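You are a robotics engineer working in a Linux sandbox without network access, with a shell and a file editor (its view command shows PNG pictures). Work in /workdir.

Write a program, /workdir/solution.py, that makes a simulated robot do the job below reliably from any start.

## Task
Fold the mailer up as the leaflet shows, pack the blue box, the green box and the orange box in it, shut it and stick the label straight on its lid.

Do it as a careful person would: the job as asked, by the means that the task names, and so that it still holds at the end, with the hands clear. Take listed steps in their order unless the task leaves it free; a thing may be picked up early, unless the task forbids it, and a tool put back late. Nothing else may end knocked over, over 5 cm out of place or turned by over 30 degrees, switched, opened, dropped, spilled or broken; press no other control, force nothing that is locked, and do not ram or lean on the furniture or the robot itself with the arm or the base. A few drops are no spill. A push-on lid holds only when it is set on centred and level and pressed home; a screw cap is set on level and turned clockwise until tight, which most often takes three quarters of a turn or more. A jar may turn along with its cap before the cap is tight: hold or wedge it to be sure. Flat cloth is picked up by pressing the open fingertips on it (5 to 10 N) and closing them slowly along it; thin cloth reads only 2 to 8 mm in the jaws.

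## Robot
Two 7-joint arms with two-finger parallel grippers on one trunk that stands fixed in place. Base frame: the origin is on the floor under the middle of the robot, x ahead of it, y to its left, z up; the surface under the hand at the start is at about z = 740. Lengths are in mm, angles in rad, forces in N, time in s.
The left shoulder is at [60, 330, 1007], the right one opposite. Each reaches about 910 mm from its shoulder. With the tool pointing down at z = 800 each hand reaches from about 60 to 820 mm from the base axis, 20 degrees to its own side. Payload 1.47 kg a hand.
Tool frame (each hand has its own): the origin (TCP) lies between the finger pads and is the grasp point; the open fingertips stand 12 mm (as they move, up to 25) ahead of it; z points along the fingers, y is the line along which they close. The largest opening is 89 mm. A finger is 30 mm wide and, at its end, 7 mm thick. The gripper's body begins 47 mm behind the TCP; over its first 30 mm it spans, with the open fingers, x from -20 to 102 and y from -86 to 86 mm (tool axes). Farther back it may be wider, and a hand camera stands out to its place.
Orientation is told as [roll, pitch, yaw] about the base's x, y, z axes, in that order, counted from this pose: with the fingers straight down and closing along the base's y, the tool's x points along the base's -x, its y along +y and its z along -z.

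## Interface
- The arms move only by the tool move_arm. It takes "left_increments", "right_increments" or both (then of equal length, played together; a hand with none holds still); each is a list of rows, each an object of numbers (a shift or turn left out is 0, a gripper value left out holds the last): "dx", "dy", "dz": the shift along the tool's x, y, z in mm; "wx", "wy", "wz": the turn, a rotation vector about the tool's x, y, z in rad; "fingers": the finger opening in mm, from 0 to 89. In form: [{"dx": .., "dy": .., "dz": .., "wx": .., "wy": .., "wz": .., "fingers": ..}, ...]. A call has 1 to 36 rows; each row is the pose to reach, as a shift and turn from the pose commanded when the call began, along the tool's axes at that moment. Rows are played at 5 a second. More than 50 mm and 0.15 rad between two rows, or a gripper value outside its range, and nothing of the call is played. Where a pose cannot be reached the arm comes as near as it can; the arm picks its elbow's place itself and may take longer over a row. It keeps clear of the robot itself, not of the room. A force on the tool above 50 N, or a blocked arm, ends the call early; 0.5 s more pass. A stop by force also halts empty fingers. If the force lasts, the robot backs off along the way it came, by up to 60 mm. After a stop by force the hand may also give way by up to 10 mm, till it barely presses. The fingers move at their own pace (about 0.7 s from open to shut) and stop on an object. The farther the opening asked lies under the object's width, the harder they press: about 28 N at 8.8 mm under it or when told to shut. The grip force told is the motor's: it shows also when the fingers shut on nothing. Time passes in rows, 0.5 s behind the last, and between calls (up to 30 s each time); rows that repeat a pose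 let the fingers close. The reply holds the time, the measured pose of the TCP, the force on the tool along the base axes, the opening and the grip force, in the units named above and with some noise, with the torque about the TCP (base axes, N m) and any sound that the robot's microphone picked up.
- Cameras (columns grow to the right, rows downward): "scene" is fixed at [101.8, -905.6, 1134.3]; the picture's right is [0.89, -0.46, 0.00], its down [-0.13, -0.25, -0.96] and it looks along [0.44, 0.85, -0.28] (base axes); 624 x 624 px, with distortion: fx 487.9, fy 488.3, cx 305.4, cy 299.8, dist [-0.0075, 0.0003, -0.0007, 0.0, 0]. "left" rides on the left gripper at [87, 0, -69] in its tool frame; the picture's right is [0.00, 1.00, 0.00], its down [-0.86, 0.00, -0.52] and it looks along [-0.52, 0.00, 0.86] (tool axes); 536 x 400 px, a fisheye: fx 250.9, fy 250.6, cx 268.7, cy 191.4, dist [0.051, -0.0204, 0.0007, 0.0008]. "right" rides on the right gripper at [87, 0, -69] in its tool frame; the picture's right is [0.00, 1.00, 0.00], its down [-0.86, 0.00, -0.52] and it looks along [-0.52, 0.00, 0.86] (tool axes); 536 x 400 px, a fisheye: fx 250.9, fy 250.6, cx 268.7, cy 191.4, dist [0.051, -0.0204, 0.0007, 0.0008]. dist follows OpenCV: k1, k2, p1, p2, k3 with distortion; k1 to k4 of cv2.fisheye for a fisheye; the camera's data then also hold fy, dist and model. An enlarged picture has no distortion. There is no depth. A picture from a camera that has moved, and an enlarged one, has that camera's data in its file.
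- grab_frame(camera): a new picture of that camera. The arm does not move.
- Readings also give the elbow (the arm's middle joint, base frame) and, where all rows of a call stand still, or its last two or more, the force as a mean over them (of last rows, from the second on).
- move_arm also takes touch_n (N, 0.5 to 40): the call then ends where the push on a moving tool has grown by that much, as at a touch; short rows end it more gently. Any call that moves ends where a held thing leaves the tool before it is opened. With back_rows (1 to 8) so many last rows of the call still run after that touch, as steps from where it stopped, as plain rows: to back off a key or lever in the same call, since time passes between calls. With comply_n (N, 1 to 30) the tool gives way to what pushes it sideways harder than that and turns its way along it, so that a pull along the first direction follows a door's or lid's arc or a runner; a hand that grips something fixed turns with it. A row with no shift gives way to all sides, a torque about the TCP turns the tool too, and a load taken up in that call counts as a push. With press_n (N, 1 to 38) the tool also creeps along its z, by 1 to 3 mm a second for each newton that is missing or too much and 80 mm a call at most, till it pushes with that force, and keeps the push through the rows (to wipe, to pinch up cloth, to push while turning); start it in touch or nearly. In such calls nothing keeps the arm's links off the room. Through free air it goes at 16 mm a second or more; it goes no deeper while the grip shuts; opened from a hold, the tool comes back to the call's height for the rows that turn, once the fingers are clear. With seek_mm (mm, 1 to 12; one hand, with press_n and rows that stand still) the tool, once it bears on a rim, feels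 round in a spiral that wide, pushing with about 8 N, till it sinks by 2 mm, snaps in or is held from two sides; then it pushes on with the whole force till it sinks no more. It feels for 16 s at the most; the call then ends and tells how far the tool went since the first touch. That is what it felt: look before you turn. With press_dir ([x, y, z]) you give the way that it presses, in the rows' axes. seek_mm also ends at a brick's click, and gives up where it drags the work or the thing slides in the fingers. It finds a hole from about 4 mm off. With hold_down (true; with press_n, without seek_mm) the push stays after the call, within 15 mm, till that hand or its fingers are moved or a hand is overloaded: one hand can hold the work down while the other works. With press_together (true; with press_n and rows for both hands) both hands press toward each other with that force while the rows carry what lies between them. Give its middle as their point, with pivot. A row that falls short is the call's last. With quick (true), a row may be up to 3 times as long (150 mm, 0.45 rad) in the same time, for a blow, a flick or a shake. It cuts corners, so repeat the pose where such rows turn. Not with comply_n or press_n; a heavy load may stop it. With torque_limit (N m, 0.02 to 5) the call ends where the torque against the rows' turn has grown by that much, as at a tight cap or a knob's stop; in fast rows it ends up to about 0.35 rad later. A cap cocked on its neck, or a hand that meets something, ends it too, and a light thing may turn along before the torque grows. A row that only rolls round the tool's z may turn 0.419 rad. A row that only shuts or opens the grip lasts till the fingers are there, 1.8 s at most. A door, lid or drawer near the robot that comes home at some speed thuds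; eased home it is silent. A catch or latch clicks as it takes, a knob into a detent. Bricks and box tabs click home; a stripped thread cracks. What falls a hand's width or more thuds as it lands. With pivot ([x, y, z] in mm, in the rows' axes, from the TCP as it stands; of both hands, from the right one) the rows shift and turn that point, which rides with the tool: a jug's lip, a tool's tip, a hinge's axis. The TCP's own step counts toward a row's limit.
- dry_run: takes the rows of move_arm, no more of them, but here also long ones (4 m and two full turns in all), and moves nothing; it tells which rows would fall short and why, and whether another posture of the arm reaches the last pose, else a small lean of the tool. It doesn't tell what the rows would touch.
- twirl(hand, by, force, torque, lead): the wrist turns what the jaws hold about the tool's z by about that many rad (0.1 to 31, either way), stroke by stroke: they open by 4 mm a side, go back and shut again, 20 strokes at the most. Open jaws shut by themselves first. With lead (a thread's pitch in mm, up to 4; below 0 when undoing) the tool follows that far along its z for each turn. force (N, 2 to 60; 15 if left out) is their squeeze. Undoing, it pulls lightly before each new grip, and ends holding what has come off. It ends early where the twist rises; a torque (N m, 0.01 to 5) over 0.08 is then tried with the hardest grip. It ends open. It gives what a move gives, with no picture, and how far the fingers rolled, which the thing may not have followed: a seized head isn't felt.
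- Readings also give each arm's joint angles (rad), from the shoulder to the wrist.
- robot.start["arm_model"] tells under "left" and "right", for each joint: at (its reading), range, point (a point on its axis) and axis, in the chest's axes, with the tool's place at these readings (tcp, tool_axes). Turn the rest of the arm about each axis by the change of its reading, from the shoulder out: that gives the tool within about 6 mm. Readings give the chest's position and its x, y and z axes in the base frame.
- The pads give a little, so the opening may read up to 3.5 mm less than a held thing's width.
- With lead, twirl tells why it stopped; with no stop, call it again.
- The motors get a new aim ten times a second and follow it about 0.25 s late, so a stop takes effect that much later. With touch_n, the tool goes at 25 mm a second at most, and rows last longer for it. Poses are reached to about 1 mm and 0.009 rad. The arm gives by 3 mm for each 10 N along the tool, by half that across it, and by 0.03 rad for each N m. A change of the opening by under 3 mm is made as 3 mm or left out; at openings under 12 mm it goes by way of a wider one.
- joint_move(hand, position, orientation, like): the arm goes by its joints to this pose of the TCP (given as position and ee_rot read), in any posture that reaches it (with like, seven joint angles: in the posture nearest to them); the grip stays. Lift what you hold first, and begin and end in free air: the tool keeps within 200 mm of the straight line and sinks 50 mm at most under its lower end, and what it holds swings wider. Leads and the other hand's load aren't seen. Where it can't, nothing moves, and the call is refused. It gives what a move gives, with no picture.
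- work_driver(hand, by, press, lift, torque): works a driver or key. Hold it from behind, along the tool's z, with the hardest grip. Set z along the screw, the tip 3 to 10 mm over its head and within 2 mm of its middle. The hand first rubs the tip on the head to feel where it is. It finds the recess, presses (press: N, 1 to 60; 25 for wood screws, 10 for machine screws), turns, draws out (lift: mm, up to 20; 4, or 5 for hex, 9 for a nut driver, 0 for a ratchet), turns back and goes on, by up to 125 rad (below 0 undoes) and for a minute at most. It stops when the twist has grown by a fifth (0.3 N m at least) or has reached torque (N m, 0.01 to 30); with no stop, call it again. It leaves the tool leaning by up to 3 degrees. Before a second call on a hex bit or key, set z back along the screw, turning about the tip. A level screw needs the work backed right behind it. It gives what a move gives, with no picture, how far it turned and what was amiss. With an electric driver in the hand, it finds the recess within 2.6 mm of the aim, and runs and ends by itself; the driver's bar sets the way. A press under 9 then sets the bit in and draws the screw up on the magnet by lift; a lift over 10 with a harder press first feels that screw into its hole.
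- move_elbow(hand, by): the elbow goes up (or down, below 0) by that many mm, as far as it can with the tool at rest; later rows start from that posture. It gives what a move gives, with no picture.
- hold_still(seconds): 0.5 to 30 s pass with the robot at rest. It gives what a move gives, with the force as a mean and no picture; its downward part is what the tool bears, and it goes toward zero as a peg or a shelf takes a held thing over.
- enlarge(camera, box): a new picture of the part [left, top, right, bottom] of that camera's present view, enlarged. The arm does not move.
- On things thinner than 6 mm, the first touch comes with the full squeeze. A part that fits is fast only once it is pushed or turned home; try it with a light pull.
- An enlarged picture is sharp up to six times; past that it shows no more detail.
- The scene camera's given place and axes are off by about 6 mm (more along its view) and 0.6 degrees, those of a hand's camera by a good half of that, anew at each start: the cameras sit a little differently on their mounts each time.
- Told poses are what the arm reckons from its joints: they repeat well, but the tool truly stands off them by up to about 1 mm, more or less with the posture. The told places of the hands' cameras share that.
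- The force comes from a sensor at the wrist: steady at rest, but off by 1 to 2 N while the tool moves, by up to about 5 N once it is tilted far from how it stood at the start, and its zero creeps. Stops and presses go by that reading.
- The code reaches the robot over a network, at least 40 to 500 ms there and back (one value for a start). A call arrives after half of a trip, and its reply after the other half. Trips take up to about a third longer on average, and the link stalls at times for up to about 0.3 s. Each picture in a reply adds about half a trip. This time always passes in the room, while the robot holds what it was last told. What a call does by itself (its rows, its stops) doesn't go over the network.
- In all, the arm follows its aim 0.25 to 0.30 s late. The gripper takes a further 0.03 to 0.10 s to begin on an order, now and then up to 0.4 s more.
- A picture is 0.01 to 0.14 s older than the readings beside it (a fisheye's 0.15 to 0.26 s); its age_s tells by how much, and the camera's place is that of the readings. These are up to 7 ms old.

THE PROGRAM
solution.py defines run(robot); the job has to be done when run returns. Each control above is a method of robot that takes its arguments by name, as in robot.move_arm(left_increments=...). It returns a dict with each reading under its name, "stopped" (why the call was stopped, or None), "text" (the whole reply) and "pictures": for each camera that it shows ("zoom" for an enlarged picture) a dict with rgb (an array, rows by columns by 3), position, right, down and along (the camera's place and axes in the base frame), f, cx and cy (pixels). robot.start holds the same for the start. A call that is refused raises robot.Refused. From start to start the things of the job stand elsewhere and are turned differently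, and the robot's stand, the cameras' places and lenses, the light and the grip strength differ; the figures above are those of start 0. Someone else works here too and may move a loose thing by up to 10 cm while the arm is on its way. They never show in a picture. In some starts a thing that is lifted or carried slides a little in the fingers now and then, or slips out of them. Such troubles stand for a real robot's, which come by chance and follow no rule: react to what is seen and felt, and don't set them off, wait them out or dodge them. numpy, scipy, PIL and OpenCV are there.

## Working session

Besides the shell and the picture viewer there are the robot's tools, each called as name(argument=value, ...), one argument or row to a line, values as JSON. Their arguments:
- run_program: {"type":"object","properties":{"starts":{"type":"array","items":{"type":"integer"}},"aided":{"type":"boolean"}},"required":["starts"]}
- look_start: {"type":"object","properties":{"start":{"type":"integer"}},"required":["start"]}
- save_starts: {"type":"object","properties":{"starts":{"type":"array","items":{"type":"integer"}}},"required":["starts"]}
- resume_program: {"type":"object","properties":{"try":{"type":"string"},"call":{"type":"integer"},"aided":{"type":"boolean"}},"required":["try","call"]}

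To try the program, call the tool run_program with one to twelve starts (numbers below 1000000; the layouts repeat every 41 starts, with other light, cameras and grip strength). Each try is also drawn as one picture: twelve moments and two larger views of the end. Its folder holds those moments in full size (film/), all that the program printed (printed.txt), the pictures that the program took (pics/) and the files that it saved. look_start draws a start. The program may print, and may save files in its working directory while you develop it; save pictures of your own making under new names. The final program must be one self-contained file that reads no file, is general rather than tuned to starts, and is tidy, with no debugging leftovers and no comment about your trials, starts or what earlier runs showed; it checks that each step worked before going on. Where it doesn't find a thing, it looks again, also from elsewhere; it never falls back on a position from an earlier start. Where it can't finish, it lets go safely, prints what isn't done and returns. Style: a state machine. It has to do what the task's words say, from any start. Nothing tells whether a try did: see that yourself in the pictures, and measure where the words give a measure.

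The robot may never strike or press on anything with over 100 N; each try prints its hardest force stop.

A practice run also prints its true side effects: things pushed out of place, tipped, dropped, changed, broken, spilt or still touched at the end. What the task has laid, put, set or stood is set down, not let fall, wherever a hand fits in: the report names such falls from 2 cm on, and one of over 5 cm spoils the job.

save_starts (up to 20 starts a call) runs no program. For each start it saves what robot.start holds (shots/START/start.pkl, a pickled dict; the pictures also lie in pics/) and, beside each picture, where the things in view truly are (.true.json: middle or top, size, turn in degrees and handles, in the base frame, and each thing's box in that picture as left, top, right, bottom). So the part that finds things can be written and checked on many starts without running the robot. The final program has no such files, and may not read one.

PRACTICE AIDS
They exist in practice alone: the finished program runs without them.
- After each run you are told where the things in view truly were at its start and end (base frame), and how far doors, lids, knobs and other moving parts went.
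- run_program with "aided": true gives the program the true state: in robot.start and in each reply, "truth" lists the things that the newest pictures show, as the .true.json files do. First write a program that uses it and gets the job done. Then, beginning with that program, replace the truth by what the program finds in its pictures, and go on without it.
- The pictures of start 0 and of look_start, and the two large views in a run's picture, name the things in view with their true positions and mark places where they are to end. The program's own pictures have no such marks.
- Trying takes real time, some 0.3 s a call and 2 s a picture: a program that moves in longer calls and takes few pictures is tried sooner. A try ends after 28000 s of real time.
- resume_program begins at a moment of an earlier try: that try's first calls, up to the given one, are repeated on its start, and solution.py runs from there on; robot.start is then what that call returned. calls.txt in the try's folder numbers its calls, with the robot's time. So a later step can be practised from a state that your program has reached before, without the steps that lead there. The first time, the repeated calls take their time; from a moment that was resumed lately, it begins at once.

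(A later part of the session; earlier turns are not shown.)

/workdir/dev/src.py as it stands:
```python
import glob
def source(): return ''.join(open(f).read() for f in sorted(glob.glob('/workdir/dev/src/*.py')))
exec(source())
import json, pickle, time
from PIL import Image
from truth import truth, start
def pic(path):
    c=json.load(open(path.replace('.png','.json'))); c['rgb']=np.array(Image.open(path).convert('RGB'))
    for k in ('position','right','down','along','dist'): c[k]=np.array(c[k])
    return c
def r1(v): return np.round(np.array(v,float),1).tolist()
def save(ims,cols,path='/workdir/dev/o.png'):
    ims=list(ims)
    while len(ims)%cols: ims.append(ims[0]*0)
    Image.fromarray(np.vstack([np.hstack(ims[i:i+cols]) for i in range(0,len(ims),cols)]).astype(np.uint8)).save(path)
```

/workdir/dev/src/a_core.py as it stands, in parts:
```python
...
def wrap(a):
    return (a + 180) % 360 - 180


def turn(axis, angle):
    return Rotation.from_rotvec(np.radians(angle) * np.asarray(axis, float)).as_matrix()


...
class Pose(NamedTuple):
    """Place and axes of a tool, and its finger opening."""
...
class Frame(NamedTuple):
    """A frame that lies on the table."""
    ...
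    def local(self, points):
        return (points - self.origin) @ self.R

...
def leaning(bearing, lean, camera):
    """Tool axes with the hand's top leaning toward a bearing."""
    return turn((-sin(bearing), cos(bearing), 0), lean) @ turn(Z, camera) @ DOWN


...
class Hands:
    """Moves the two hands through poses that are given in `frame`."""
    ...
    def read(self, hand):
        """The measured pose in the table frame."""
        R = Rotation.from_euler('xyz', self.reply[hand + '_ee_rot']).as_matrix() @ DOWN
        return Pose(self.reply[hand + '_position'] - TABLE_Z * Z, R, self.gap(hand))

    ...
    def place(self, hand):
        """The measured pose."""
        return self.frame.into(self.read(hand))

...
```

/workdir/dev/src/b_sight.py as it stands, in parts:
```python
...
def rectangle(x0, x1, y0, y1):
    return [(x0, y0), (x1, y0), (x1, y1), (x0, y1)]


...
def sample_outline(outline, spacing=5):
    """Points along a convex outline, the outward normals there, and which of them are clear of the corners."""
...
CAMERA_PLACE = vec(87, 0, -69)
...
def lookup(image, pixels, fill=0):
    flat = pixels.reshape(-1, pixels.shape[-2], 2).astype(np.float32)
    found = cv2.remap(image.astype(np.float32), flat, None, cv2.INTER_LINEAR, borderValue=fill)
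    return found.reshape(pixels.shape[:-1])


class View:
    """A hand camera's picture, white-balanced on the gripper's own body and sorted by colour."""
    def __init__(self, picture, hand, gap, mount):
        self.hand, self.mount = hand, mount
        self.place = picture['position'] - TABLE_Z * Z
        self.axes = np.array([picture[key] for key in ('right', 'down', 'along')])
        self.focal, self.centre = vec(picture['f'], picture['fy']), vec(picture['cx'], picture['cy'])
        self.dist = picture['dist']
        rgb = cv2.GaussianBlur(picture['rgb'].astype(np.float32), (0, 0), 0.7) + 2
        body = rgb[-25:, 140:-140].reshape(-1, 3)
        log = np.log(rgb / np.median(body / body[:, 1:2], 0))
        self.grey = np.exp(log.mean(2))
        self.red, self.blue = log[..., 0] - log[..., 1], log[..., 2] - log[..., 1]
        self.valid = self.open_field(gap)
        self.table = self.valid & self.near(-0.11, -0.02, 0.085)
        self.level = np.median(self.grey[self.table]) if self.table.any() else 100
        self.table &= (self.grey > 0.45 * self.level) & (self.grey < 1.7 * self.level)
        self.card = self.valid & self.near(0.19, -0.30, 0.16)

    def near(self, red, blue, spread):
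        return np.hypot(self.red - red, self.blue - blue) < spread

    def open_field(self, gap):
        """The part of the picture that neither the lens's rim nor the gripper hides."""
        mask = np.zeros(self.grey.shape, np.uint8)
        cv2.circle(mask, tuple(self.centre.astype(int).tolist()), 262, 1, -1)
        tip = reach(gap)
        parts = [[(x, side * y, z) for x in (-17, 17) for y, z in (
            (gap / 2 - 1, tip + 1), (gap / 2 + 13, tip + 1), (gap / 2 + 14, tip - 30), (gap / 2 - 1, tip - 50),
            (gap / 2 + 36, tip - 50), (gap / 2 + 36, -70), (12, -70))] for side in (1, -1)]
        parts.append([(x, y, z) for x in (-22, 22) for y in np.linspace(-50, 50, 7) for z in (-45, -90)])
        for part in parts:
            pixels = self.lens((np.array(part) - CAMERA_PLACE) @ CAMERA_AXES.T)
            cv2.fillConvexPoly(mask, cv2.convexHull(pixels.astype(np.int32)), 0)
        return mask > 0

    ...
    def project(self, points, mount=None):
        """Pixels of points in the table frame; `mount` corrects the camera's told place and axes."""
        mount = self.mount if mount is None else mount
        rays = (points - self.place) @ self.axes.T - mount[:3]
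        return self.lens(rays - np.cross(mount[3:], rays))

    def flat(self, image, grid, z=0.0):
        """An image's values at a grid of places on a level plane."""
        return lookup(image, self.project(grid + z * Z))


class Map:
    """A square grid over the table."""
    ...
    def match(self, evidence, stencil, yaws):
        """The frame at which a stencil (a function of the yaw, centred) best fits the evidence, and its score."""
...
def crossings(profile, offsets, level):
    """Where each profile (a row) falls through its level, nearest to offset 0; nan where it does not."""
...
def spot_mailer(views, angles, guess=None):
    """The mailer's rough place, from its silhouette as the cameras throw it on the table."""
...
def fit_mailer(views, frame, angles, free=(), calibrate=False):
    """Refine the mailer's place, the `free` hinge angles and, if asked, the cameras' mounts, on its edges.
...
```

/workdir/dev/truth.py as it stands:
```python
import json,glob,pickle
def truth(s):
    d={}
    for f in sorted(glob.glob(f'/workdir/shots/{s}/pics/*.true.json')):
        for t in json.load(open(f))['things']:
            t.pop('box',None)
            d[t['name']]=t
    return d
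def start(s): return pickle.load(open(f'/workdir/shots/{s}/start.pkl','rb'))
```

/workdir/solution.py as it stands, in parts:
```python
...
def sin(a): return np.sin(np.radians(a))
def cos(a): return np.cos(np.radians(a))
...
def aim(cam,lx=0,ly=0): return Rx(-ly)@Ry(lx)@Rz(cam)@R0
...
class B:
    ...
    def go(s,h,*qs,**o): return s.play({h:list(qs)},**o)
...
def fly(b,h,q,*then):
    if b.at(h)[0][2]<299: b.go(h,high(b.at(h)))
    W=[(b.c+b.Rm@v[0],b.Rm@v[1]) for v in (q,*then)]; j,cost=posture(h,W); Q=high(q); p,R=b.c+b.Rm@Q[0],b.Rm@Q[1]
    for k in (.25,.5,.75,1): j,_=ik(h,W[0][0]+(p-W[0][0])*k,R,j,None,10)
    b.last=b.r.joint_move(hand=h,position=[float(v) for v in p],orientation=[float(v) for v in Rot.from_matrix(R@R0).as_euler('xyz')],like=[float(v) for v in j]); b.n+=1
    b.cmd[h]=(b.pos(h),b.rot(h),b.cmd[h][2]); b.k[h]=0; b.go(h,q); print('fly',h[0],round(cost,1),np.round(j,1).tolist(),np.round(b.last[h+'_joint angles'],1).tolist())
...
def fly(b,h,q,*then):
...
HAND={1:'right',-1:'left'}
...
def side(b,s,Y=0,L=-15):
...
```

View /workdir/dev/o.png

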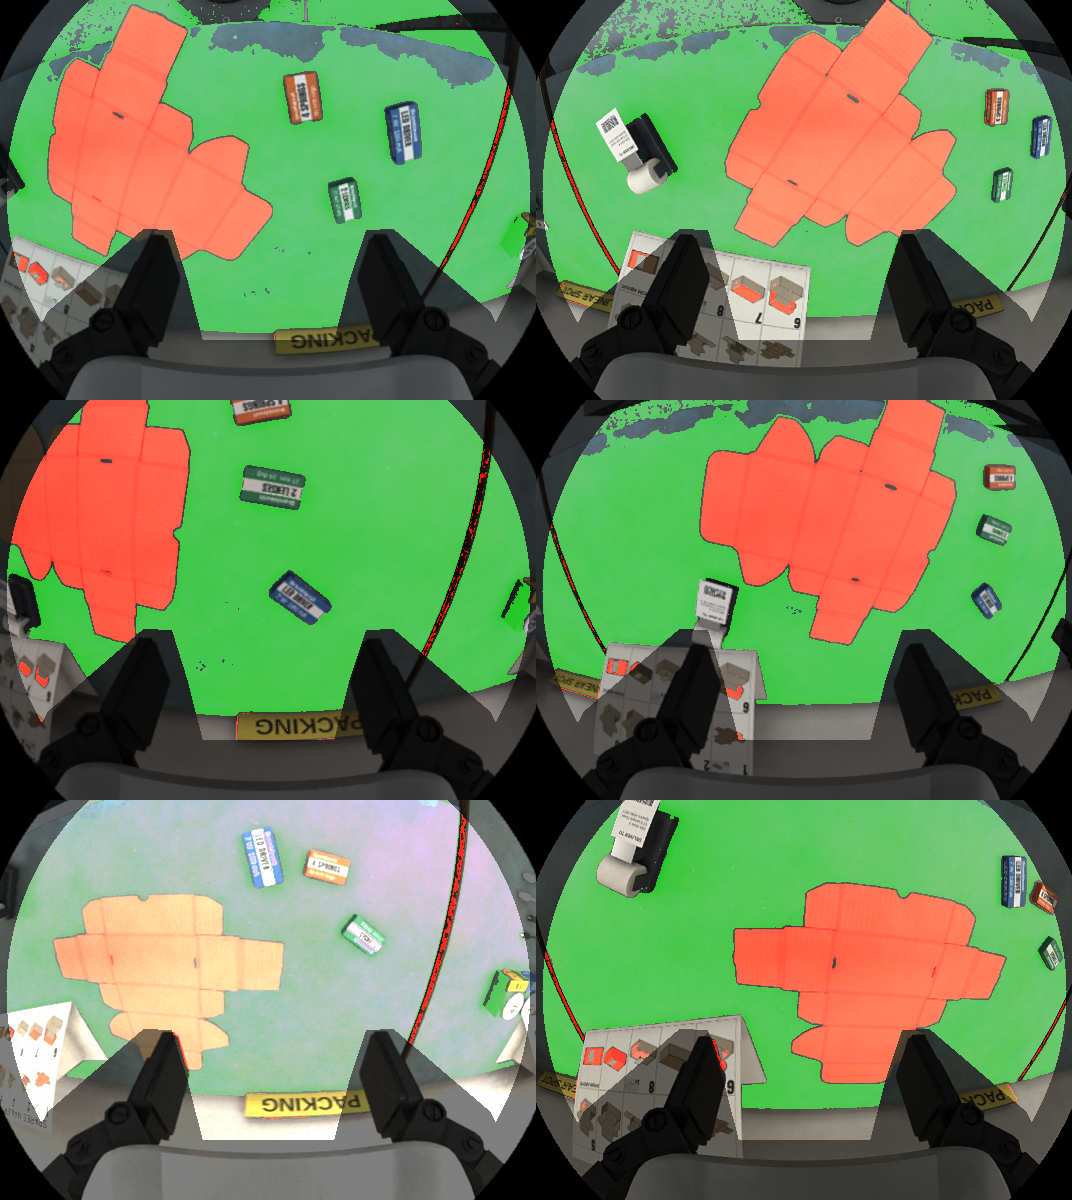

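```bash
cd /workdir/dev/src; python3 - <<'EOF'
s=open('b_sight.py').read()
s=s.replace("""        self.table = self.valid & self.near(-0.11, -0.02, 0.085)
""","""        self.table = self.coloured((-0.36, -0.035), (-0.1, 0.22))
""").replace("""        self.card = self.valid & self.near(0.19, -0.30, 0.16)

    def near(self, red, blue, spread):
        return np.hypot(self.red - red, self.blue - blue) < spread
""","""        self.card = self.coloured((-0.03, 0.42), (-0.6, -0.15))

    def coloured(self, red, blue):
        return self.valid & (self.red > red[0]) & (self.red < red[1]) & (self.blue > blue[0]) & (self.blue < blue[1])
""").replace("262, 1, -1","285, 1, -1")
s+='''

def eye(target, bearing, elevation, distance):
    """Pose whose camera looks at a target from a bearing, with the open fingers on the far side."""
    R = leaning(bearing, 58.8 - elevation, bearing - 180)
    camera = target + distance * vec(cos(bearing) * cos(elevation), sin(bearing) * cos(elevation), sin(elevation))
    return Pose(camera - R @ CAMERA_PLACE, R, 89)


# ---------------------------------------------------------------- finding the boxes, the label and free room

BOXES = {'green': (vec(70, 40, 16), ((-9, -0.3), (-9, -0.1))),
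         'orange': (vec(60, 38, 16), ((0.45, 9), (-9, -0.3))),
         'blue': (vec(84, 42, 17), ((-9, -0.3), (0.24, 9)))}
LABEL_Z = 60.0
BEARINGS = np.array([(cos(a), sin(a)) for a in range(0, 360, 15)])


def spot_box(view, name, area, floor=0.0):
    """A box's frame and its extents there (it may lie on any face), or None."""
    size, colour = BOXES[name]
    level = floor + 12
    mask = (view.flat(view.coloured(*colour), area.grid, level) > 0.5).astype(np.uint8)
    mask = cv2.morphologyEx(mask, cv2.MORPH_OPEN, np.ones((2, 2), np.uint8))
    count, blobs = cv2.connectedComponents(cv2.dilate(mask, np.ones((int(24 / area.cell),) * 2, np.uint8)))
    best = 3.0, None
    for blob in range(1, count):
        points = area.grid[(blobs == blob) & (mask > 0)][:, :2] - area.cell / 2
        if not 250 < len(points) * area.cell ** 2 < 8000:
            continue
        support = (points @ BEARINGS.T).max(0) + area.cell / 2
        centre, _, slant = cv2.minAreaRect(points.astype(np.float32))
        for order, doubt in (((0, 1, 2), 0), ((0, 2, 1), 0.7), ((1, 2, 0), 1.0)):
            extents = size[list(order)]
            corners = np.array(list(itertools.product((-0.5, 0.5), (-0.5, 0.5), (0, 1)))) * extents + floor * Z

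            def misses(frame):
                rays = Frame(*frame).points(corners) - view.place
                thrown = view.place + rays * (level - view.place[2]) / rays[:, 2:]
                return (thrown[:, :2] @ BEARINGS.T).max(0) - support

            for yaw in (slant, slant + 90):
                fit = least_squares(misses, (*centre, yaw))
                error = np.sqrt(np.mean(fit.fun ** 2)) + doubt
                if error < best[0]:
                    best = error, (Frame(*fit.x), extents)
    return best[1]


def spot_label(view, area, level=LABEL_Z):
    """The frame of the label (y from the barcode to the address) that lies at a level, or None."""
    white = view.coloured((-0.09, 0.12), (-0.14, 0.1)) & (view.grey > 1.25 * view.level)
    stamp = Map(-60, 61, -60, 61, area.cell)

    def stencil(yaw):
        x, y, _ = np.moveaxis(stamp.grid @ turn(Z, yaw), -1, 0)
        paper, code = (abs(x) < 28) & (abs(y) < 38), (abs(x) < 18) & (abs(y + 20) < 7)
        margin = paper & ((abs(x) > 22) | (abs(y + 6) < 4) | (abs(y + 35) < 3) | (abs(y - 23) < 3))
        ring = ~paper & (abs(x) < 36) & (y > -46) & ((y < 38) | ((y < 44) & (abs(x) > 23)))
        return margin / margin.sum() - 0.8 * ring / ring.sum() - 0.2 * code / code.sum()

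    score, frame = area.match(view.flat(white, area.grid, level), stencil, np.arange(-180, 180, 6))
    if score < 0.3:
        return None
    points, normals, clear = sample_outline(rectangle(-28, 28, -38, 38), 2.5)
    keep = clear & ((points[:, 1] < 37) | (abs(points[:, 0]) > 22))
    points, normals = points[keep] * (1, 1, 0) + level * Z, normals[keep]
    for span in (7, 4):
        offsets = np.arange(-span, span + 0.1, 0.25)
        profile = lookup(view.grey, view.project(frame.points(points[:, None] + offsets[:, None] * normals[:, None])))
        bright, dark = profile[:, :len(offsets) // 2 + 4].max(1), profile[:, -1]
        spot = crossings(profile, offsets, (bright + dark)[:, None] / 2)
        good = np.isfinite(spot) & (bright > 1.2 * dark)
        if good.sum() < 30:
            return None
        seen = frame.points(points[good] + spot[good, None] * normals[good])
        fit = least_squares(lambda v: ((Frame(*v[:3]).local(seen) - points[good]) * normals[good]).sum(1) - v[3],
                            (*frame, 0), loss='cauchy', f_scale=0.5)
        frame = Frame(*fit.x[:3])
    return frame if (abs(fit.fun) < 1).sum() >= 30 else None
'''
open('b_sight.py','w').write(s)
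EOF
cat > ../dbg.py <<'EOF'


# ---- debugging wrapper (not part of the final program)
import builtins, time as _time, traceback, pickle
_log = open('log.txt', 'w')
def log(*a): builtins.print(*a, file=_log, flush=True)
def print(*a): log('PRINT', *a); builtins.print(*a)
def r1(v): return np.round(np.array(v, float), 1).tolist()
class Spy:
    def __init__(s, robot, n=0): s.r = robot; s.n = n; s.truth = {}; s.seen = []; s.t = 0; s.scene = (robot.start.get('pictures') or {}).get('scene'); s.note(robot.start)
    def note(s, r):
        s.t = r.get('time_s', s.t)
        if r.get('truth'):
            s.seen = [t['name'] for t in r['truth']]; s.truth.update({t['name']: t for t in r['truth']})
    def __getattr__(s, k):
        f = getattr(s.r, k)
        if k in ('start', 'Refused'): return f
        def call(*a, **o):
            s.n += 1
            try: r = f(*a, **o)
            except s.r.Refused as e: log('  REFUSED #%d' % s.n, k, str(e)[:150]); raise
            s.note(r)
            notes = [l for l in r['text'].split('\n') if l and not l.startswith(('left_', 'right_', 'chest', 'time_s', 'stops so far'))]
            if k in ('move_arm', 'joint_move', 'hold_still') and notes and 'as was asked' not in str(r['stopped']): log('  NOTE #%d' % s.n, k, str(notes)[:260])
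            return r
        return call
    def angles(s):
        sh = lambda n: ''.join(w[0] for w in n.split()[1:]) if n != 'mailer lid' else 'lid'
        return ' '.join('%s=%.0f' % (sh(n), s.truth[n]['now']) for n in sorted(s.seen) if 'now' in s.truth[n] and abs(s.truth[n]['now']) > 1.5)
    def mailer(s):
        m = s.truth.get('mailer'); return Frame(*m['centre'][:2], m['yaw']) if 'mailer' in s.seen else None
    def zoom(s, p, half=170):
        if s.scene is None: s.scene = s.grab_frame(camera='scene')['pictures']['scene']
        c = s.scene; d = p + TABLE_Z * Z - c['position']; z = d @ c['along']; u = vec(d @ c['right'], d @ c['down']) * c['f'] / z + (c['cx'], c['cy'])
        h = min(300, half * c['f'] / z); u = np.clip(u, h, 623 - h)
        s.enlarge(camera='scene', box=[int(u[0] - h), int(u[1] - h), int(u[0] + h), int(u[1] + h)]); log('   @ #%d' % s.n, s.angles(), s.mailer() and r1(s.mailer()))
EOF
cat > ../e21.py <<'EOF'
def run(robot):
    robot=Spy(robot); H=Hands(robot); mounts={h:np.zeros(6) for h in OTHER}
    V=[View(robot.start['pictures'][h],h,89,mounts[h]) for h in OTHER]
    _,f=spot_mailer(V,{}); c=f.points((0,60,0)); c[0]=min(c[0],500)
    rest=lambda s:Pose(vec(330,-480*s,350),aim(0),89)
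    def shot(h,q):
        H.fly(h,q); H.go(h,q,q); V.append(View(robot.grab_frame(camera=h)['pictures'][h],h,89,mounts[h]))
    H.fly('left',rest(-1))
    for s,h in HAND.items():
        shot(h,eye(vec(380,-200*s,0),180,88,440))
        for b in (-60,90): shot(h,eye(c,180+b*s,70,430))
        H.fly(h,rest(s))
    g,_,n=fit_mailer(V,f,{},calibrate=True); m=robot.truth['mailer']
    log(r1(np.array(g)-[*m['centre'][:2],m['yaw']]),n,robot.t,robot.n,{h:r1(mounts[h]*[1,1,1,57,57,57]) for h in mounts})
EOF
cd /workdir; cat dev/src/*.py dev/dbg.py dev/e21.py > solution.py; cd dev; cat > v2.py <<'EOF'
from src import *
for s in range(40):
    st=start(s); V=[View(st['pictures'][h],h,89,np.zeros(6)) for h in ('left','right')]; t=truth(s); out=[]; t0=time.time()
    for b in BOXES:
        r=spot_box(V[0],b,Map(200,850,-300,620,2)); T=t[b+' box']
        out.append(r and r1([r[0].x-T['centre'][0],r[0].y-T['centre'][1],wrap(2*(r[0].yaw-T['yaw']))/2])+([] if r[1][2]<20 else ['SIDE']))
    t1=time.time(); r=spot_label(V[1],Map(180,760,-600,0,2.5)); T=t['label']
    print(s,*out,'L',r and r1([r.x-T['centre'][0],r.y-T['centre'][1],wrap(r.yaw-T['yaw'])]),r1([t1-t0,time.time()-t1]))
EOF
python3 v2.py
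```

```text
0 [-3.4, -0.7, 0.3] None [-3.6, -0.5, -0.6] L [0.9, 2.0, -0.6] [0.2, 1.0]
1 [-1.1, 0.4, -0.2] [-1.0, -1.6, -0.4] [-1.5, -1.0, 0.6] L [-1.3, -6.8, 0.6] [0.4, 0.7]
2 [1.1, 3.3, -0.4] [1.0, 4.5, 1.2] [-0.3, 3.6, 0.5] L [-4.1, -5.9, -0.3] [0.2, 0.7]
3 [-0.6, 4.4, -1.2] [-0.6, 5.4, 0.4] [3.7, 5.4, -0.8] L [3.5, -9.0, 0.4] [0.2, 0.6]
4 [-5.3, -2.0, 1.4] None [-4.5, -1.9, -0.2] L [0.3, 3.8, 0.5] [0.2, 0.6]
5 [-3.2, -1.2, -1.6] None [-2.9, 0.0, 1.3] L [-2.5, -4.3, -0.3] [0.2, 0.7]
6 [6.7, 1.5, 2.3] None [7.5, 0.4, -0.5] L [3.4, 1.7, 0.1] [0.2, 0.6]
7 [-3.4, -4.2, 0.4] None [-1.2, -4.0, 1.4] L [0.8, 0.6, 0.6] [0.2, 0.6]
8 [1.9, -0.3, 0.0] None [2.7, 0.0, -0.3] L [-2.9, -11.3, -0.2] [0.2, 0.6]
9 [0.4, -3.1, -1.0] None [1.7, -0.1, -0.1] L [-12.0, 4.2, 0.3] [0.2, 0.6]
10 [7.5, 1.4, -2.0] [4.0, 0.1, 1.5] [3.7, 1.2, -0.6] L [2.5, 1.3, -0.2] [0.2, 0.5]
11 [5.3, -1.3, -1.2] [5.2, -1.9, -0.3] [4.6, -1.8, 1.2] L [-1.2, 7.9, -0.1] [0.2, 0.6]
12 [2.1, 5.2, 0.3] [1.7, 5.1, -0.4] [2.6, 3.4, 0.8] L [-0.2, -5.7, -0.1] [0.2, 0.6]
13 [2.8, 2.2, -0.7] [2.4, 1.2, -0.6] None L [0.6, -7.1, -0.1] [0.1, 0.6]
14 [2.6, 7.1, -1.0] [-1.3, 5.3, 0.2] None L [-4.9, 1.4, 0.0] [0.2, 0.6]
15 [-1.8, -1.9, 0.2] [-4.0, -1.1, 1.2] None L [-3.7, 6.6, 0.3] [0.2, 0.6]
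16 [1.8, -1.9, 0.6] [4.5, -4.3, 1.8] [3.3, -3.6, 0.0] L [-7.0, 1.1, -0.2] [0.2, 0.6]
17 [5.7, 6.7, -0.2] [6.4, 1.4, -1.6] [7.9, 2.3, -0.6] L [3.5, -9.9, -0.2] [0.2, 0.5]
18 None [1.7, 2.7, -0.9] None L [0.5, -3.8, 0.2] [0.2, 0.6]
19 [2.4, 2.2, 0.8] [1.7, 3.4, -1.1] [3.1, 2.3, -0.6] L [3.7, -2.6, -0.1] [0.2, 0.6]
20 [-1.7, -0.5, 2.4] None [-4.6, 2.5, -1.0] L None [0.3, 0.6]
21 [-1.5, 0.6, -2.3] [-2.1, 0.2, 1.5] [0.5, 4.2, -0.2] L [-0.6, -6.4, -0.7] [0.2, 0.6]
22 [-1.4, -0.9, -2.8] [-1.5, -3.1, -1.0] [-2.5, -1.6, 0.8] L [-1.8, -4.8, -0.2] [0.2, 0.6]
23 [-3.1, -0.7, 1.1] None None L None [0.3, 0.5]
24 [-1.3, 2.0, 1.1] None None L [0.2, 0.7, -0.3] [0.2, 0.5]
25 [5.8, -2.2, 1.4] None [5.9, -2.4, -0.2] L [-0.2, -5.8, -0.4] [0.3, 0.6]
26 [3.0, -7.1, 1.9] [0.3, -4.4, -0.1] [2.8, -5.4, 1.1] L [0.1, 1.6, -1.0] [0.1, 0.4]
27 None None [3.8, 1.7, -0.6] L None [0.3, 0.6]
28 [-3.3, -3.6, -1.7] [-2.8, -2.9, -1.8] [-1.4, -1.5, 0.3] L [-6.7, 5.9, 0.4] [0.3, 0.6]
29 [1.5, 0.7, 0.0] [3.5, -0.5, 1.5] [2.4, 1.7, -0.8] L [-3.6, -2.5, -0.3] [0.2, 0.6]
30 None [1.4, 0.7, 0.8] [0.9, -0.8, 1.1] L [-3.6, -3.6, -0.2] [0.2, 0.6]
31 [-0.2, -4.1, 0.8] None None L None [0.1, 0.5]
32 [3.1, -0.7, -0.3] [2.5, 1.8, 0.3] [4.1, 1.2, -0.9] L [1.3, -1.9, -0.3] [0.2, 0.5]
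33 [2.9, -2.2, -1.2] [3.1, -3.1, 0.9] [5.0, -3.8, -0.1] L [0.5, 5.8, -0.2] [0.2, 0.5]
34 [1.1, 2.2, -0.7] None [0.7, 0.7, 0.2] L [1.7, -0.6, -0.1] [0.2, 0.4]
35 [-6.7, -6.8, 0.4] [-2.2, -4.1, 0.8] [-8.6, -2.2, -0.3] L None [0.1, 0.4]
36 [2.6, -0.4, -0.1] [1.5, 1.0, -0.8] [2.0, -0.2, -1.3] L [-3.5, 0.5, 0.6] [0.2, 0.6]
37 [-2.7, 0.6, 1.0] None [-2.7, 1.2, 0.5] L [-2.6, -1.6, -0.2] [0.2, 0.5]
38 [-2.3, -2.8, 1.4] None [0.1, -3.9, -1.2] L [0.7, 4.1, 0.2] [0.1, 0.5]
39 [0.4, 0.7, 1.3] None [0.5, 2.4, -0.6] L [-1.7, -2.5, -0.8] [0.2, 0.5]
```

run_program(
  starts=[1,5,7,13,17,20,24,31],
  aided=true,
)

```text
start 1: the program ran to its end; ended at 56 s after 29 calls; force stops 0; side effects: none; picture: runs/057_start1/film.png
truly, at the start (base frame, mm): mailer middle [494.0, -115.0, 741.0], turned -33.0 degrees; blue box middle [450.0, 351.0, 748.0], turned 19.0 degrees; mailer inside top [496.0, -112.0, 743.0], turned -33.0 degrees; green box middle [568.0, 275.0, 748.0], turned 18.0 degrees; orange box middle [408.0, 198.0, 748.0], turned -169.0 degrees; label middle [446.0, -440.0, 800.0], turned -70.0 degrees; mailer left lid wing middle [496.0, 87.0, 741.0], turned to 0.0 degrees (shut 90.0, open 0.0); mailer left back ear middle [445.0, 18.0, 741.0], turned to 0.0 degrees (shut 90.0, open 0.0); mailer front wall middle [447.0, -188.0, 741.0], turned to 0.0 degrees (shut 90.0, open 0.0); mailer left front ear middle [353.0, -126.0, 741.0], turned to -0.0 degrees (shut 90.0, open 0.0); mailer lid middle [587.0, 30.0, 741.0], turned to -0.0 degrees (shut 90.0, open 0.0); mailer left inner wall middle [321.0, -4.0, 741.0], turned to -0.0 degrees (shut 90.0, open 0.0); mailer left wall top middle [353.0, -25.0, 741.0], turned to -0.0 degrees (shut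 90.0, open 0.0); mailer tuck flap middle [631.0, 98.0, 741.0], turned to -0.0 degrees (shut 90.0, open 0.0); mailer left outer wall middle [386.0, -46.0, 741.0], turned to -0.0 degrees (shut 90.0, open 0.0); mailer back wall middle [541.0, -42.0, 741.0], turned to -0.0 degrees (shut 90.0, open 0.0)
truly, at the end (base frame, mm): mailer middle [494.0, -115.0, 741.0], turned -33.0 degrees; blue box middle [450.0, 351.0, 748.0], turned 19.0 degrees; mailer inside top [496.0, -112.0, 743.0], turned -33.0 degrees; green box middle [568.0, 275.0, 748.0], turned 18.0 degrees; orange box middle [408.0, 198.0, 748.0], turned -169.0 degrees; label middle [446.0, -440.0, 800.0], turned -70.0 degrees; label feeder middle [491.0, -423.0, 775.0], turned -70.0 degrees
truly, parts that move: mailer left lid wing turns from 90 (shut) to 0 (open) degrees: 0 at the start, 0 to 0 on the way, 0 at the end; mailer left back ear turns from 90 (shut) to 0 (open) degrees: 0 at the start, 0 to 0 on the way, 0 at the end; mailer front wall turns from 90 (shut) to 0 (open) degrees: 0 at the start, 0 to 0 on the way, 0 at the end; mailer left front ear turns from 90 (shut) to 0 (open) degrees: -0 at the start, -0 to -0 on the way, -0 at the end; mailer lid turns from 90 (shut) to 0 (open) degrees: -0 at the start, -0 to -0 on the way, -0 at the end; mailer left inner wall turns from 90 (shut) to 0 (open) degrees: -0 at the start, -0 to -0 on the way, -0 at the end; mailer left wall top turns from 90 (shut) to 0 (open) degrees: -0 at the start, -0 to -0 on the way, -0 at the end; mailer tuck flap turns from 90 (shut) to 0 (open) degrees: -0 at the start, -0 to -0 on the way, -0 at the end

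start 5: the program ran to its end; ended at 68 s after 30 calls; force stops 0; side effects: none; picture: runs/057_start5/film.png
truly, at the start (base frame, mm): mailer middle [449.0, -124.0, 742.0], turned 123.0 degrees; blue box middle [398.0, 158.0, 748.0], turned 171.0 degrees; mailer inside top [445.0, -126.0, 743.0], turned 123.0 degrees; green box middle [636.0, 221.0, 748.0], turned -16.0 degrees; orange box middle [622.0, 297.0, 748.0], turned -177.0 degrees; label middle [476.0, -427.0, 800.0], turned -60.0 degrees; mailer back wall middle [376.0, -171.0, 742.0], turned to -0.0 degrees (shut 90.0, open 0.0); mailer right front ear middle [459.0, 17.0, 742.0], turned to -0.0 degrees (shut 90.0, open 0.0); mailer right inner wall middle [337.0, 49.0, 742.0], turned to -0.0 degrees (shut 90.0, open 0.0); mailer left back ear middle [438.0, -265.0, 742.0], turned to 0.0 degrees (shut 90.0, open 0.0); mailer right wall top middle [357.0, 17.0, 742.0], turned to -0.0 degrees (shut 90.0, open 0.0); mailer left outer wall middle [519.0, -232.0, 742.0], turned to 0.1 degrees (shut 90.0, open 0.0); mailer lid middle [304.0, -218.0, 742.0], turned to 0.0 degrees (shut 90.0, open 0.0); mailer right outer wall middle [378.0, -16.0, 742.0], turned to 0.0 degrees (shut 90.0, open 0.0); mailer left lid wing middle [364.0, -308.0, 742.0], turned to -0.0 degrees (shut 90.0, open 0.0); mailer left wall top middle [540.0, -264.0, 742.0], turned to -0.0 degrees (shut 90.0, open 0.0)
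truly, at the end (base frame, mm): mailer middle [449.0, -124.0, 742.0], turned 123.0 degrees; blue box middle [398.0, 158.0, 748.0], turned 171.0 degrees; mailer inside top [445.0, -126.0, 743.0], turned 123.0 degrees; green box middle [636.0, 221.0, 748.0], turned -16.0 degrees; orange box middle [622.0, 297.0, 748.0], turned -177.0 degrees; label middle [476.0, -427.0, 800.0], turned -60.0 degrees; label feeder middle [519.0, -403.0, 775.0], turned -60.0 degrees; mailer left lid wing middle [364.0, -308.0, 742.0], turned to -0.0 degrees (shut 90.0, open 0.0); mailer tuck flap middle [236.0, -262.0, 741.0], turned to 0.0 degrees (shut 90.0, open 0.0); mailer left back ear middle [438.0, -265.0, 742.0], turned to 0.0 degrees (shut 90.0, open 0.0); mailer lid middle [304.0, -218.0, 742.0], turned to 0.0 degrees (shut 90.0, open 0.0)
truly, parts that move: mailer back wall turns from 90 (shut) to 0 (open) degrees: -0 at the start, -0 to -0 on the way, -0 at the end; mailer right front ear turns from 90 (shut) to 0 (open) degrees: -0 at the start, -0 to -0 on the way, -0 at the end; mailer right inner wall turns from 90 (shut) to 0 (open) degrees: -0 at the start, -0 to -0 on the way, -0 at the end; mailer left back ear turns from 90 (shut) to 0 (open) degrees: 0 at the start, 0 to 0 on the way, 0 at the end; mailer right wall top turns from 90 (shut) to 0 (open) degrees: -0 at the start, -0 to -0 on the way, -0 at the end; mailer left outer wall turns from 90 (shut) to 0 (open) degrees: 0.1 at the start, 0.1 to 0.1 on the way, 0.1 at the end; mailer lid turns from 90 (shut) to 0 (open) degrees: 0 at the start, 0 to 0 on the way, 0 at the end; mailer right outer wall turns from 90 (shut) to 0 (open) degrees: 0 at the start, 0 to 0 on the way, 0 at the end

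start 7: the program ran to its end; ended at 57 s after 29 calls; force stops 0; side effects: none; picture: runs/057_start7/film.png
truly, at the start (base frame, mm): mailer middle [430.0, 51.0, 741.0], turned 165.0 degrees; blue box middle [561.0, 340.0, 748.0], turned 50.0 degrees; mailer inside top [429.0, 47.0, 743.0], turned 165.0 degrees; green box middle [400.0, 296.0, 748.0], turned -100.0 degrees; orange box middle [299.0, 283.0, 748.0], turned -79.0 degrees; label middle [525.0, -218.0, 800.0], turned -110.0 degrees; mailer front wall middle [452.0, 135.0, 741.0], turned to 0.0 degrees (shut 90.0, open 0.0); mailer right front ear middle [342.0, 163.0, 741.0], turned to -0.0 degrees (shut 90.0, open 0.0); mailer back wall middle [407.0, -33.0, 741.0], turned to -0.0 degrees (shut 90.0, open 0.0); mailer lid middle [386.0, -116.0, 741.0], turned to -0.0 degrees (shut 90.0, open 0.0); mailer left front ear middle [560.0, 105.0, 741.0], turned to -0.0 degrees (shut 90.0, open 0.0); mailer right back ear middle [299.0, -3.0, 741.0], turned to 0.0 degrees (shut 90.0, open 0.0); mailer right lid wing middle [281.0, -87.0, 741.0], turned to 0.0 degrees (shut 90.0, open 0.0); mailer left back ear middle [517.0, -60.0, 741.0], turned to 0.0 degrees (shut 90.0, open 0.0); mailer right outer wall middle [305.0, 84.0, 741.0], turned to -0.0 degrees (shut 90.0, open 0.0); mailer left lid wing middle [491.0, -142.0, 741.0], turned to 0.0 degrees (shut 90.0, open 0.0)
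truly, at the end (base frame, mm): mailer middle [430.0, 51.0, 741.0], turned 165.0 degrees; blue box middle [561.0, 340.0, 748.0], turned 50.0 degrees; mailer inside top [429.0, 47.0, 743.0], turned 165.0 degrees; green box middle [400.0, 296.0, 748.0], turned -100.0 degrees; orange box middle [299.0, 283.0, 748.0], turned -79.0 degrees; label middle [525.0, -218.0, 800.0], turned -110.0 degrees
truly, parts that move: mailer front wall turns from 90 (shut) to 0 (open) degrees: 0 at the start, 0 to 0 on the way, 0 at the end; mailer right front ear turns from 90 (shut) to 0 (open) degrees: -0 at the start, -0 to -0 on the way, -0 at the end; mailer back wall turns from 90 (shut) to 0 (open) degrees: -0 at the start, -0 to -0 on the way, -0 at the end; mailer lid turns from 90 (shut) to 0 (open) degrees: -0 at the start, -0 to -0 on the way, -0 at the end; mailer left front ear turns from 90 (shut) to 0 (open) degrees: -0 at the start, -0 to -0 on the way, -0 at the end; mailer right back ear turns from 90 (shut) to 0 (open) degrees: 0 at the start, 0 to 0 on the way, 0 at the end; mailer right lid wing turns from 90 (shut) to 0 (open) degrees: 0 at the start, 0 to 0 on the way, 0 at the end; mailer left back ear turns from 90 (shut) to 0 (open) degrees: 0 at the start, 0 to 0 on the way, 0 at the end

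start 13: the program ran to its end; ended at 54 s after 29 calls; force stops 0; side effects: none; picture: runs/057_start13/film.png
truly, at the start (base frame, mm): mailer middle [358.0, -124.0, 741.0], turned -96.0 degrees; blue box middle [284.0, 173.0, 748.0], turned -155.0 degrees; mailer inside top [362.0, -124.0, 743.0], turned -96.0 degrees; green box middle [402.0, 187.0, 748.0], turned -128.0 degrees; orange box middle [609.0, 102.0, 748.0], turned -82.0 degrees; label middle [464.0, -349.0, 800.0], turned -117.0 degrees; mailer right back ear middle [430.0, -245.0, 741.0], turned to 0.0 degrees (shut 90.0, open 0.0); mailer back wall middle [444.0, -133.0, 741.0], turned to -0.0 degrees (shut 90.0, open 0.0); mailer right lid wing middle [516.0, -250.0, 741.0], turned to 0.0 degrees (shut 90.0, open 0.0); mailer lid middle [529.0, -143.0, 741.0], turned to -0.0 degrees (shut 90.0, open 0.0); mailer right outer wall middle [343.0, -252.0, 741.0], turned to -0.0 degrees (shut 90.0, open 0.0); label feeder middle [507.0, -371.0, 775.0], turned -117.0 degrees; mailer tuck flap middle [610.0, -152.0, 741.0], turned to -0.0 degrees (shut 90.0, open 0.0); mailer right wall top middle [339.0, -290.0, 741.0], turned to -0.0 degrees (shut 90.0, open 0.0); mailer left back ear middle [455.0, -21.0, 741.0], turned to 0.0 degrees (shut 90.0, open 0.0); mailer left lid wing middle [540.0, -35.0, 741.0], turned to 0.0 degrees (shut 90.0, open 0.0)
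truly, at the end (base frame, mm): mailer middle [358.0, -124.0, 741.0], turned -96.0 degrees; blue box middle [284.0, 173.0, 748.0], turned -155.0 degrees; mailer inside top [362.0, -124.0, 743.0], turned -96.0 degrees; green box middle [402.0, 187.0, 748.0], turned -128.0 degrees; orange box middle [609.0, 102.0, 748.0], turned -82.0 degrees; label middle [464.0, -349.0, 800.0], turned -117.0 degrees; mailer right inner wall middle [335.0, -328.0, 741.0], turned to -0.0 degrees (shut 90.0, open 0.0); label feeder middle [507.0, -371.0, 775.0], turned -117.0 degrees; mailer right wall top middle [339.0, -290.0, 741.0], turned to -0.0 degrees (shut 90.0, open 0.0); mailer right outer wall middle [343.0, -252.0, 741.0], turned to -0.0 degrees (shut 90.0, open 0.0); mailer right back ear middle [430.0, -245.0, 741.0], turned to 0.0 degrees (shut 90.0, open 0.0); mailer right front ear middle [260.0, -226.0, 741.0], turned to -0.0 degrees (shut 90.0, open 0.0)
truly, parts that move: mailer right back ear turns from 90 (shut) to 0 (open) degrees: 0 at the start, 0 to 0 on the way, 0 at the end; mailer back wall turns from 90 (shut) to 0 (open) degrees: -0 at the start, -0 to -0 on the way, -0 at the end; mailer right lid wing turns from 90 (shut) to 0 (open) degrees: 0 at the start, 0 to 0 on the way, 0 at the end; mailer lid turns from 90 (shut) to 0 (open) degrees: -0 at the start, -0 to -0 on the way, -0 at the end; mailer right outer wall turns from 90 (shut) to 0 (open) degrees: -0 at the start, -0 to -0 on the way, -0 at the end; mailer tuck flap turns from 90 (shut) to 0 (open) degrees: -0 at the start, -0 to -0 on the way, -0 at the end; mailer right wall top turns from 90 (shut) to 0 (open) degrees: -0 at the start, -0 to -0 on the way, -0 at the end; mailer left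 back ear turns from 90 (shut) to 0 (open) degrees: 0 at the start, 0 to 0 on the way, 0 at the end

start 17: the program ran to its end; ended at 58 s after 30 calls; force stops 0; side effects: none; picture: runs/057_start17/film.png
truly, at the start (base frame, mm): mailer middle [553.0, -28.0, 742.0], turned -140.0 degrees; blue box middle [373.0, 210.0, 748.0], turned 168.0 degrees; mailer inside top [556.0, -31.0, 743.0], turned -140.0 degrees; green box middle [367.0, -65.0, 748.0], turned -35.0 degrees; orange box middle [550.0, 198.0, 748.0], turned -41.0 degrees; label middle [445.0, -469.0, 800.0], turned -99.0 degrees; mailer front wall middle [497.0, 38.0, 742.0], turned to 0.0 degrees (shut 90.0, open 0.0); mailer left front ear middle [584.0, 110.0, 742.0], turned to -0.0 degrees (shut 90.0, open 0.0); mailer right front ear middle [412.0, -36.0, 742.0], turned to 0.0 degrees (shut 90.0, open 0.0); mailer right inner wall middle [397.0, -161.0, 742.0], turned to -0.0 degrees (shut 90.0, open 0.0); mailer right wall top middle [425.0, -137.0, 742.0], turned to -0.0 degrees (shut 90.0, open 0.0); mailer left outer wall middle [651.0, 56.0, 742.0], turned to 0.1 degrees (shut 90.0, open 0.0); mailer right outer wall middle [455.0, -111.0, 742.0], turned to 0.0 degrees (shut 90.0, open 0.0); mailer right back ear middle [523.0, -166.0, 742.0], turned to -0.0 degrees (shut 90.0, open 0.0); mailer left wall top middle [681.0, 81.0, 742.0], turned to -0.0 degrees (shut 90.0, open 0.0); mailer right lid wing middle [582.0, -228.0, 742.0], turned to -0.0 degrees (shut 90.0, open 0.0)
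truly, at the end (base frame, mm): mailer middle [553.0, -28.0, 742.0], turned -140.0 degrees; blue box middle [373.0, 210.0, 748.0], turned 168.0 degrees; mailer inside top [556.0, -31.0, 743.0], turned -140.0 degrees; green box middle [367.0, -65.0, 748.0], turned -35.0 degrees; orange box middle [550.0, 198.0, 748.0], turned -41.0 degrees; label middle [445.0, -469.0, 800.0], turned -99.0 degrees; label feeder middle [493.0, -477.0, 775.0], turned -99.0 degrees
truly, parts that move: mailer front wall turns from 90 (shut) to 0 (open) degrees: 0 at the start, 0 to 0 on the way, 0 at the end; mailer left front ear turns from 90 (shut) to 0 (open) degrees: -0 at the start, -0 to -0 on the way, -0 at the end; mailer right front ear turns from 90 (shut) to 0 (open) degrees: 0 at the start, 0 to 0 on the way, 0 at the end; mailer right inner wall turns from 90 (shut) to 0 (open) degrees: -0 at the start, -0 to -0 on the way, -0 at the end; mailer right wall top turns from 90 (shut) to 0 (open) degrees: -0 at the start, -0 to -0 on the way, -0 at the end; mailer left outer wall turns from 90 (shut) to 0 (open) degrees: 0.1 at the start, 0.1 to 0.1 on the way, 0.1 at the end; mailer right outer wall turns from 90 (shut) to 0 (open) degrees: 0 at the start, 0 to 0 on the way, 0 at the end; mailer right back ear turns from 90 (shut) to 0 (open) degrees: -0 at the start, -0 to -0 on the way, -0 at the end

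start 20: the program ran to its end; ended at 56 s after 29 calls; force stops 0; side effects: none; picture: runs/057_start20/film.png
truly, at the start (base frame, mm): mailer middle [485.0, 66.0, 741.0], turned -113.0 degrees; blue box middle [685.0, 205.0, 748.0], turned -44.0 degrees; mailer inside top [489.0, 64.0, 743.0], turned -113.0 degrees; green box middle [508.0, 374.0, 748.0], turned 47.0 degrees; orange box middle [739.0, 397.0, 748.0], turned 32.0 degrees; label middle [606.0, -277.0, 800.0], turned -129.0 degrees; mailer right wall top middle [418.0, -88.0, 741.0], turned to -0.0 degrees (shut 90.0, open 0.0); mailer right outer wall middle [434.0, -53.0, 741.0], turned to -0.0 degrees (shut 90.0, open 0.0); mailer right inner wall middle [403.0, -123.0, 741.0], turned to -0.0 degrees (shut 90.0, open 0.0); mailer right back ear middle [519.0, -72.0, 741.0], turned to 0.0 degrees (shut 90.0, open 0.0); mailer right front ear middle [362.0, -4.0, 741.0], turned to -0.0 degrees (shut 90.0, open 0.0); mailer right lid wing middle [600.0, -102.0, 741.0], turned to 0.0 degrees (shut 90.0, open 0.0); mailer back wall middle [565.0, 31.0, 741.0], turned to -0.0 degrees (shut 90.0, open 0.0); mailer front wall middle [405.0, 100.0, 741.0], turned to 0.0 degrees (shut 90.0, open 0.0); mailer lid middle [643.0, -3.0, 741.0], turned to -0.0 degrees (shut 90.0, open 0.0); mailer left front ear middle [451.0, 203.0, 741.0], turned to -0.0 degrees (shut 90.0, open 0.0)
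truly, at the end (base frame, mm): mailer middle [485.0, 66.0, 741.0], turned -113.0 degrees; blue box middle [685.0, 205.0, 748.0], turned -44.0 degrees; mailer inside top [489.0, 64.0, 743.0], turned -113.0 degrees; green box middle [508.0, 374.0, 748.0], turned 47.0 degrees; orange box middle [739.0, 397.0, 748.0], turned 32.0 degrees; label middle [606.0, -277.0, 800.0], turned -129.0 degrees
truly, parts that move: mailer right wall top turns from 90 (shut) to 0 (open) degrees: -0 at the start, -0 to -0 on the way, -0 at the end; mailer right outer wall turns from 90 (shut) to 0 (open) degrees: -0 at the start, -0 to -0 on the way, -0 at the end; mailer right inner wall turns from 90 (shut) to 0 (open) degrees: -0 at the start, -0 to -0 on the way, -0 at the end; mailer right back ear turns from 90 (shut) to 0 (open) degrees: 0 at the start, 0 to 0 on the way, 0 at the end; mailer right front ear turns from 90 (shut) to 0 (open) degrees: -0 at the start, -0 to -0 on the way, -0 at the end; mailer right lid wing turns from 90 (shut) to 0 (open) degrees: 0 at the start, 0 to 0 on the way, 0 at the end; mailer back wall turns from 90 (shut) to 0 (open) degrees: -0 at the start, -0 to -0 on the way, -0 at the end; mailer front wall turns from 90 (shut) to 0 (open) degrees: 0 at the start, 0 to 0 on the way, 0 at the end

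start 24: the program ran to its end; ended at 60 s after 29 calls; force stops 0; side effects: none; picture: runs/057_start24/film.png
truly, at the start (base frame, mm): mailer middle [512.0, -38.0, 741.0], turned -94.0 degrees; blue box middle [344.0, 173.0, 748.0], turned 12.0 degrees; mailer inside top [516.0, -38.0, 743.0], turned -94.0 degrees; green box middle [465.0, 342.0, 748.0], turned -123.0 degrees; orange box middle [356.0, 269.0, 748.0], turned 78.0 degrees; label middle [268.0, -373.0, 800.0], turned -120.0 degrees; mailer right front ear middle [418.0, -144.0, 741.0], turned to -0.0 degrees (shut 90.0, open 0.0); mailer right outer wall middle [503.0, -166.0, 741.0], turned to -0.0 degrees (shut 90.0, open 0.0); mailer right wall top middle [500.0, -205.0, 741.0], turned to -0.0 degrees (shut 90.0, open 0.0); mailer right inner wall middle [497.0, -243.0, 741.0], turned to -0.0 degrees (shut 90.0, open 0.0); mailer front wall middle [426.0, -31.0, 741.0], turned to 0.0 degrees (shut 90.0, open 0.0); mailer right back ear middle [589.0, -156.0, 741.0], turned to 0.0 degrees (shut 90.0, open 0.0); mailer left front ear middle [435.0, 81.0, 741.0], turned to -0.0 degrees (shut 90.0, open 0.0); mailer left inner wall middle [527.0, 167.0, 741.0], turned to -0.0 degrees (shut 90.0, open 0.0); mailer left wall top middle [525.0, 130.0, 741.0], turned to -0.0 degrees (shut 90.0, open 0.0); mailer back wall middle [599.0, -44.0, 741.0], turned to -0.0 degrees (shut 90.0, open 0.0)
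truly, at the end (base frame, mm): mailer middle [512.0, -38.0, 741.0], turned -94.0 degrees; blue box middle [344.0, 173.0, 748.0], turned 12.0 degrees; mailer inside top [516.0, -38.0, 743.0], turned -94.0 degrees; green box middle [465.0, 342.0, 748.0], turned -123.0 degrees; orange box middle [356.0, 269.0, 748.0], turned 78.0 degrees; label middle [268.0, -373.0, 800.0], turned -120.0 degrees; label feeder middle [310.0, -398.0, 775.0], turned -120.0 degrees
truly, parts that move: mailer right front ear turns from 90 (shut) to 0 (open) degrees: -0 at the start, -0 to -0 on the way, -0 at the end; mailer right outer wall turns from 90 (shut) to 0 (open) degrees: -0 at the start, -0 to -0 on the way, -0 at the end; mailer right wall top turns from 90 (shut) to 0 (open) degrees: -0 at the start, -0 to -0 on the way, -0 at the end; mailer right inner wall turns from 90 (shut) to 0 (open) degrees: -0 at the start, -0 to -0 on the way, -0 at the end; mailer front wall turns from 90 (shut) to 0 (open) degrees: 0 at the start, 0 to 0 on the way, 0 at the end; mailer right back ear turns from 90 (shut) to 0 (open) degrees: 0 at the start, 0 to 0 on the way, 0 at the end; mailer left front ear turns from 90 (shut) to 0 (open) degrees: -0 at the start, -0 to -0 on the way, -0 at the end; mailer left inner wall turns from 90 (shut) to 0 (open) degrees: -0 at the start, -0 to -0 on the way, -0 at the end

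start 31: the program ran to its end; ended at 61 s after 29 calls; force stops 0; side effects: none; picture: runs/057_start31/film.png
truly, at the start (base frame, mm): mailer middle [507.0, -55.0, 741.0], turned 170.0 degrees; blue box middle [304.0, 164.0, 748.0], turned -172.0 degrees; mailer inside top [507.0, -59.0, 743.0], turned 170.0 degrees; green box middle [509.0, 313.0, 748.0], turned -90.0 degrees; orange box middle [531.0, 134.0, 748.0], turned -88.0 degrees; label middle [268.0, -369.0, 800.0], turned -72.0 degrees; mailer right front ear middle [410.0, 49.0, 741.0], turned to -0.0 degrees (shut 90.0, open 0.0); mailer back wall middle [493.0, -141.0, 741.0], turned to -0.0 degrees (shut 90.0, open 0.0); mailer right back ear middle [382.0, -120.0, 741.0], turned to 0.0 degrees (shut 90.0, open 0.0); mailer lid middle [478.0, -225.0, 741.0], turned to -0.0 degrees (shut 90.0, open 0.0); mailer right lid wing middle [372.0, -206.0, 741.0], turned to 0.0 degrees (shut 90.0, open 0.0); mailer front wall middle [522.0, 31.0, 741.0], turned to 0.0 degrees (shut 90.0, open 0.0); mailer right outer wall middle [380.0, -33.0, 741.0], turned to -0.0 degrees (shut 90.0, open 0.0); mailer tuck flap middle [465.0, -305.0, 741.0], turned to -0.0 degrees (shut 90.0, open 0.0); mailer right wall top middle [342.0, -26.0, 741.0], turned to -0.0 degrees (shut 90.0, open 0.0); mailer left back ear middle [604.0, -158.0, 741.0], turned to 0.0 degrees (shut 90.0, open 0.0)
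truly, at the end (base frame, mm): mailer middle [507.0, -55.0, 741.0], turned 170.0 degrees; blue box middle [304.0, 164.0, 748.0], turned -172.0 degrees; mailer inside top [507.0, -59.0, 743.0], turned 170.0 degrees; green box middle [509.0, 313.0, 748.0], turned -90.0 degrees; orange box middle [531.0, 134.0, 748.0], turned -88.0 degrees; label middle [268.0, -369.0, 800.0], turned -72.0 degrees; label feeder middle [314.0, -354.0, 775.0], turned -72.0 degrees; mailer tuck flap middle [465.0, -305.0, 741.0], turned to -0.0 degrees (shut 90.0, open 0.0); mailer right lid wing middle [372.0, -206.0, 741.0], turned to 0.0 degrees (shut 90.0, open 0.0)
truly, parts that move: mailer right front ear turns from 90 (shut) to 0 (open) degrees: -0 at the start, -0 to -0 on the way, -0 at the end; mailer back wall turns from 90 (shut) to 0 (open) degrees: -0 at the start, -0 to -0 on the way, -0 at the end; mailer right back ear turns from 90 (shut) to 0 (open) degrees: 0 at the start, 0 to 0 on the way, 0 at the end; mailer lid turns from 90 (shut) to 0 (open) degrees: -0 at the start, -0 to -0 on the way, -0 at the end; mailer right lid wing turns from 90 (shut) to 0 (open) degrees: 0 at the start, 0 to 0 on the way, 0 at the end; mailer front wall turns from 90 (shut) to 0 (open) degrees: 0 at the start, 0 to 0 on the way, 0 at the end; mailer right outer wall turns from 90 (shut) to 0 (open) degrees: -0 at the start, -0 to -0 on the way, -0 at the end; mailer tuck flap turns from 90 (shut) to 0 (open) degrees: -0 at the start, -0 to -0 on the way, -0 at the end
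```

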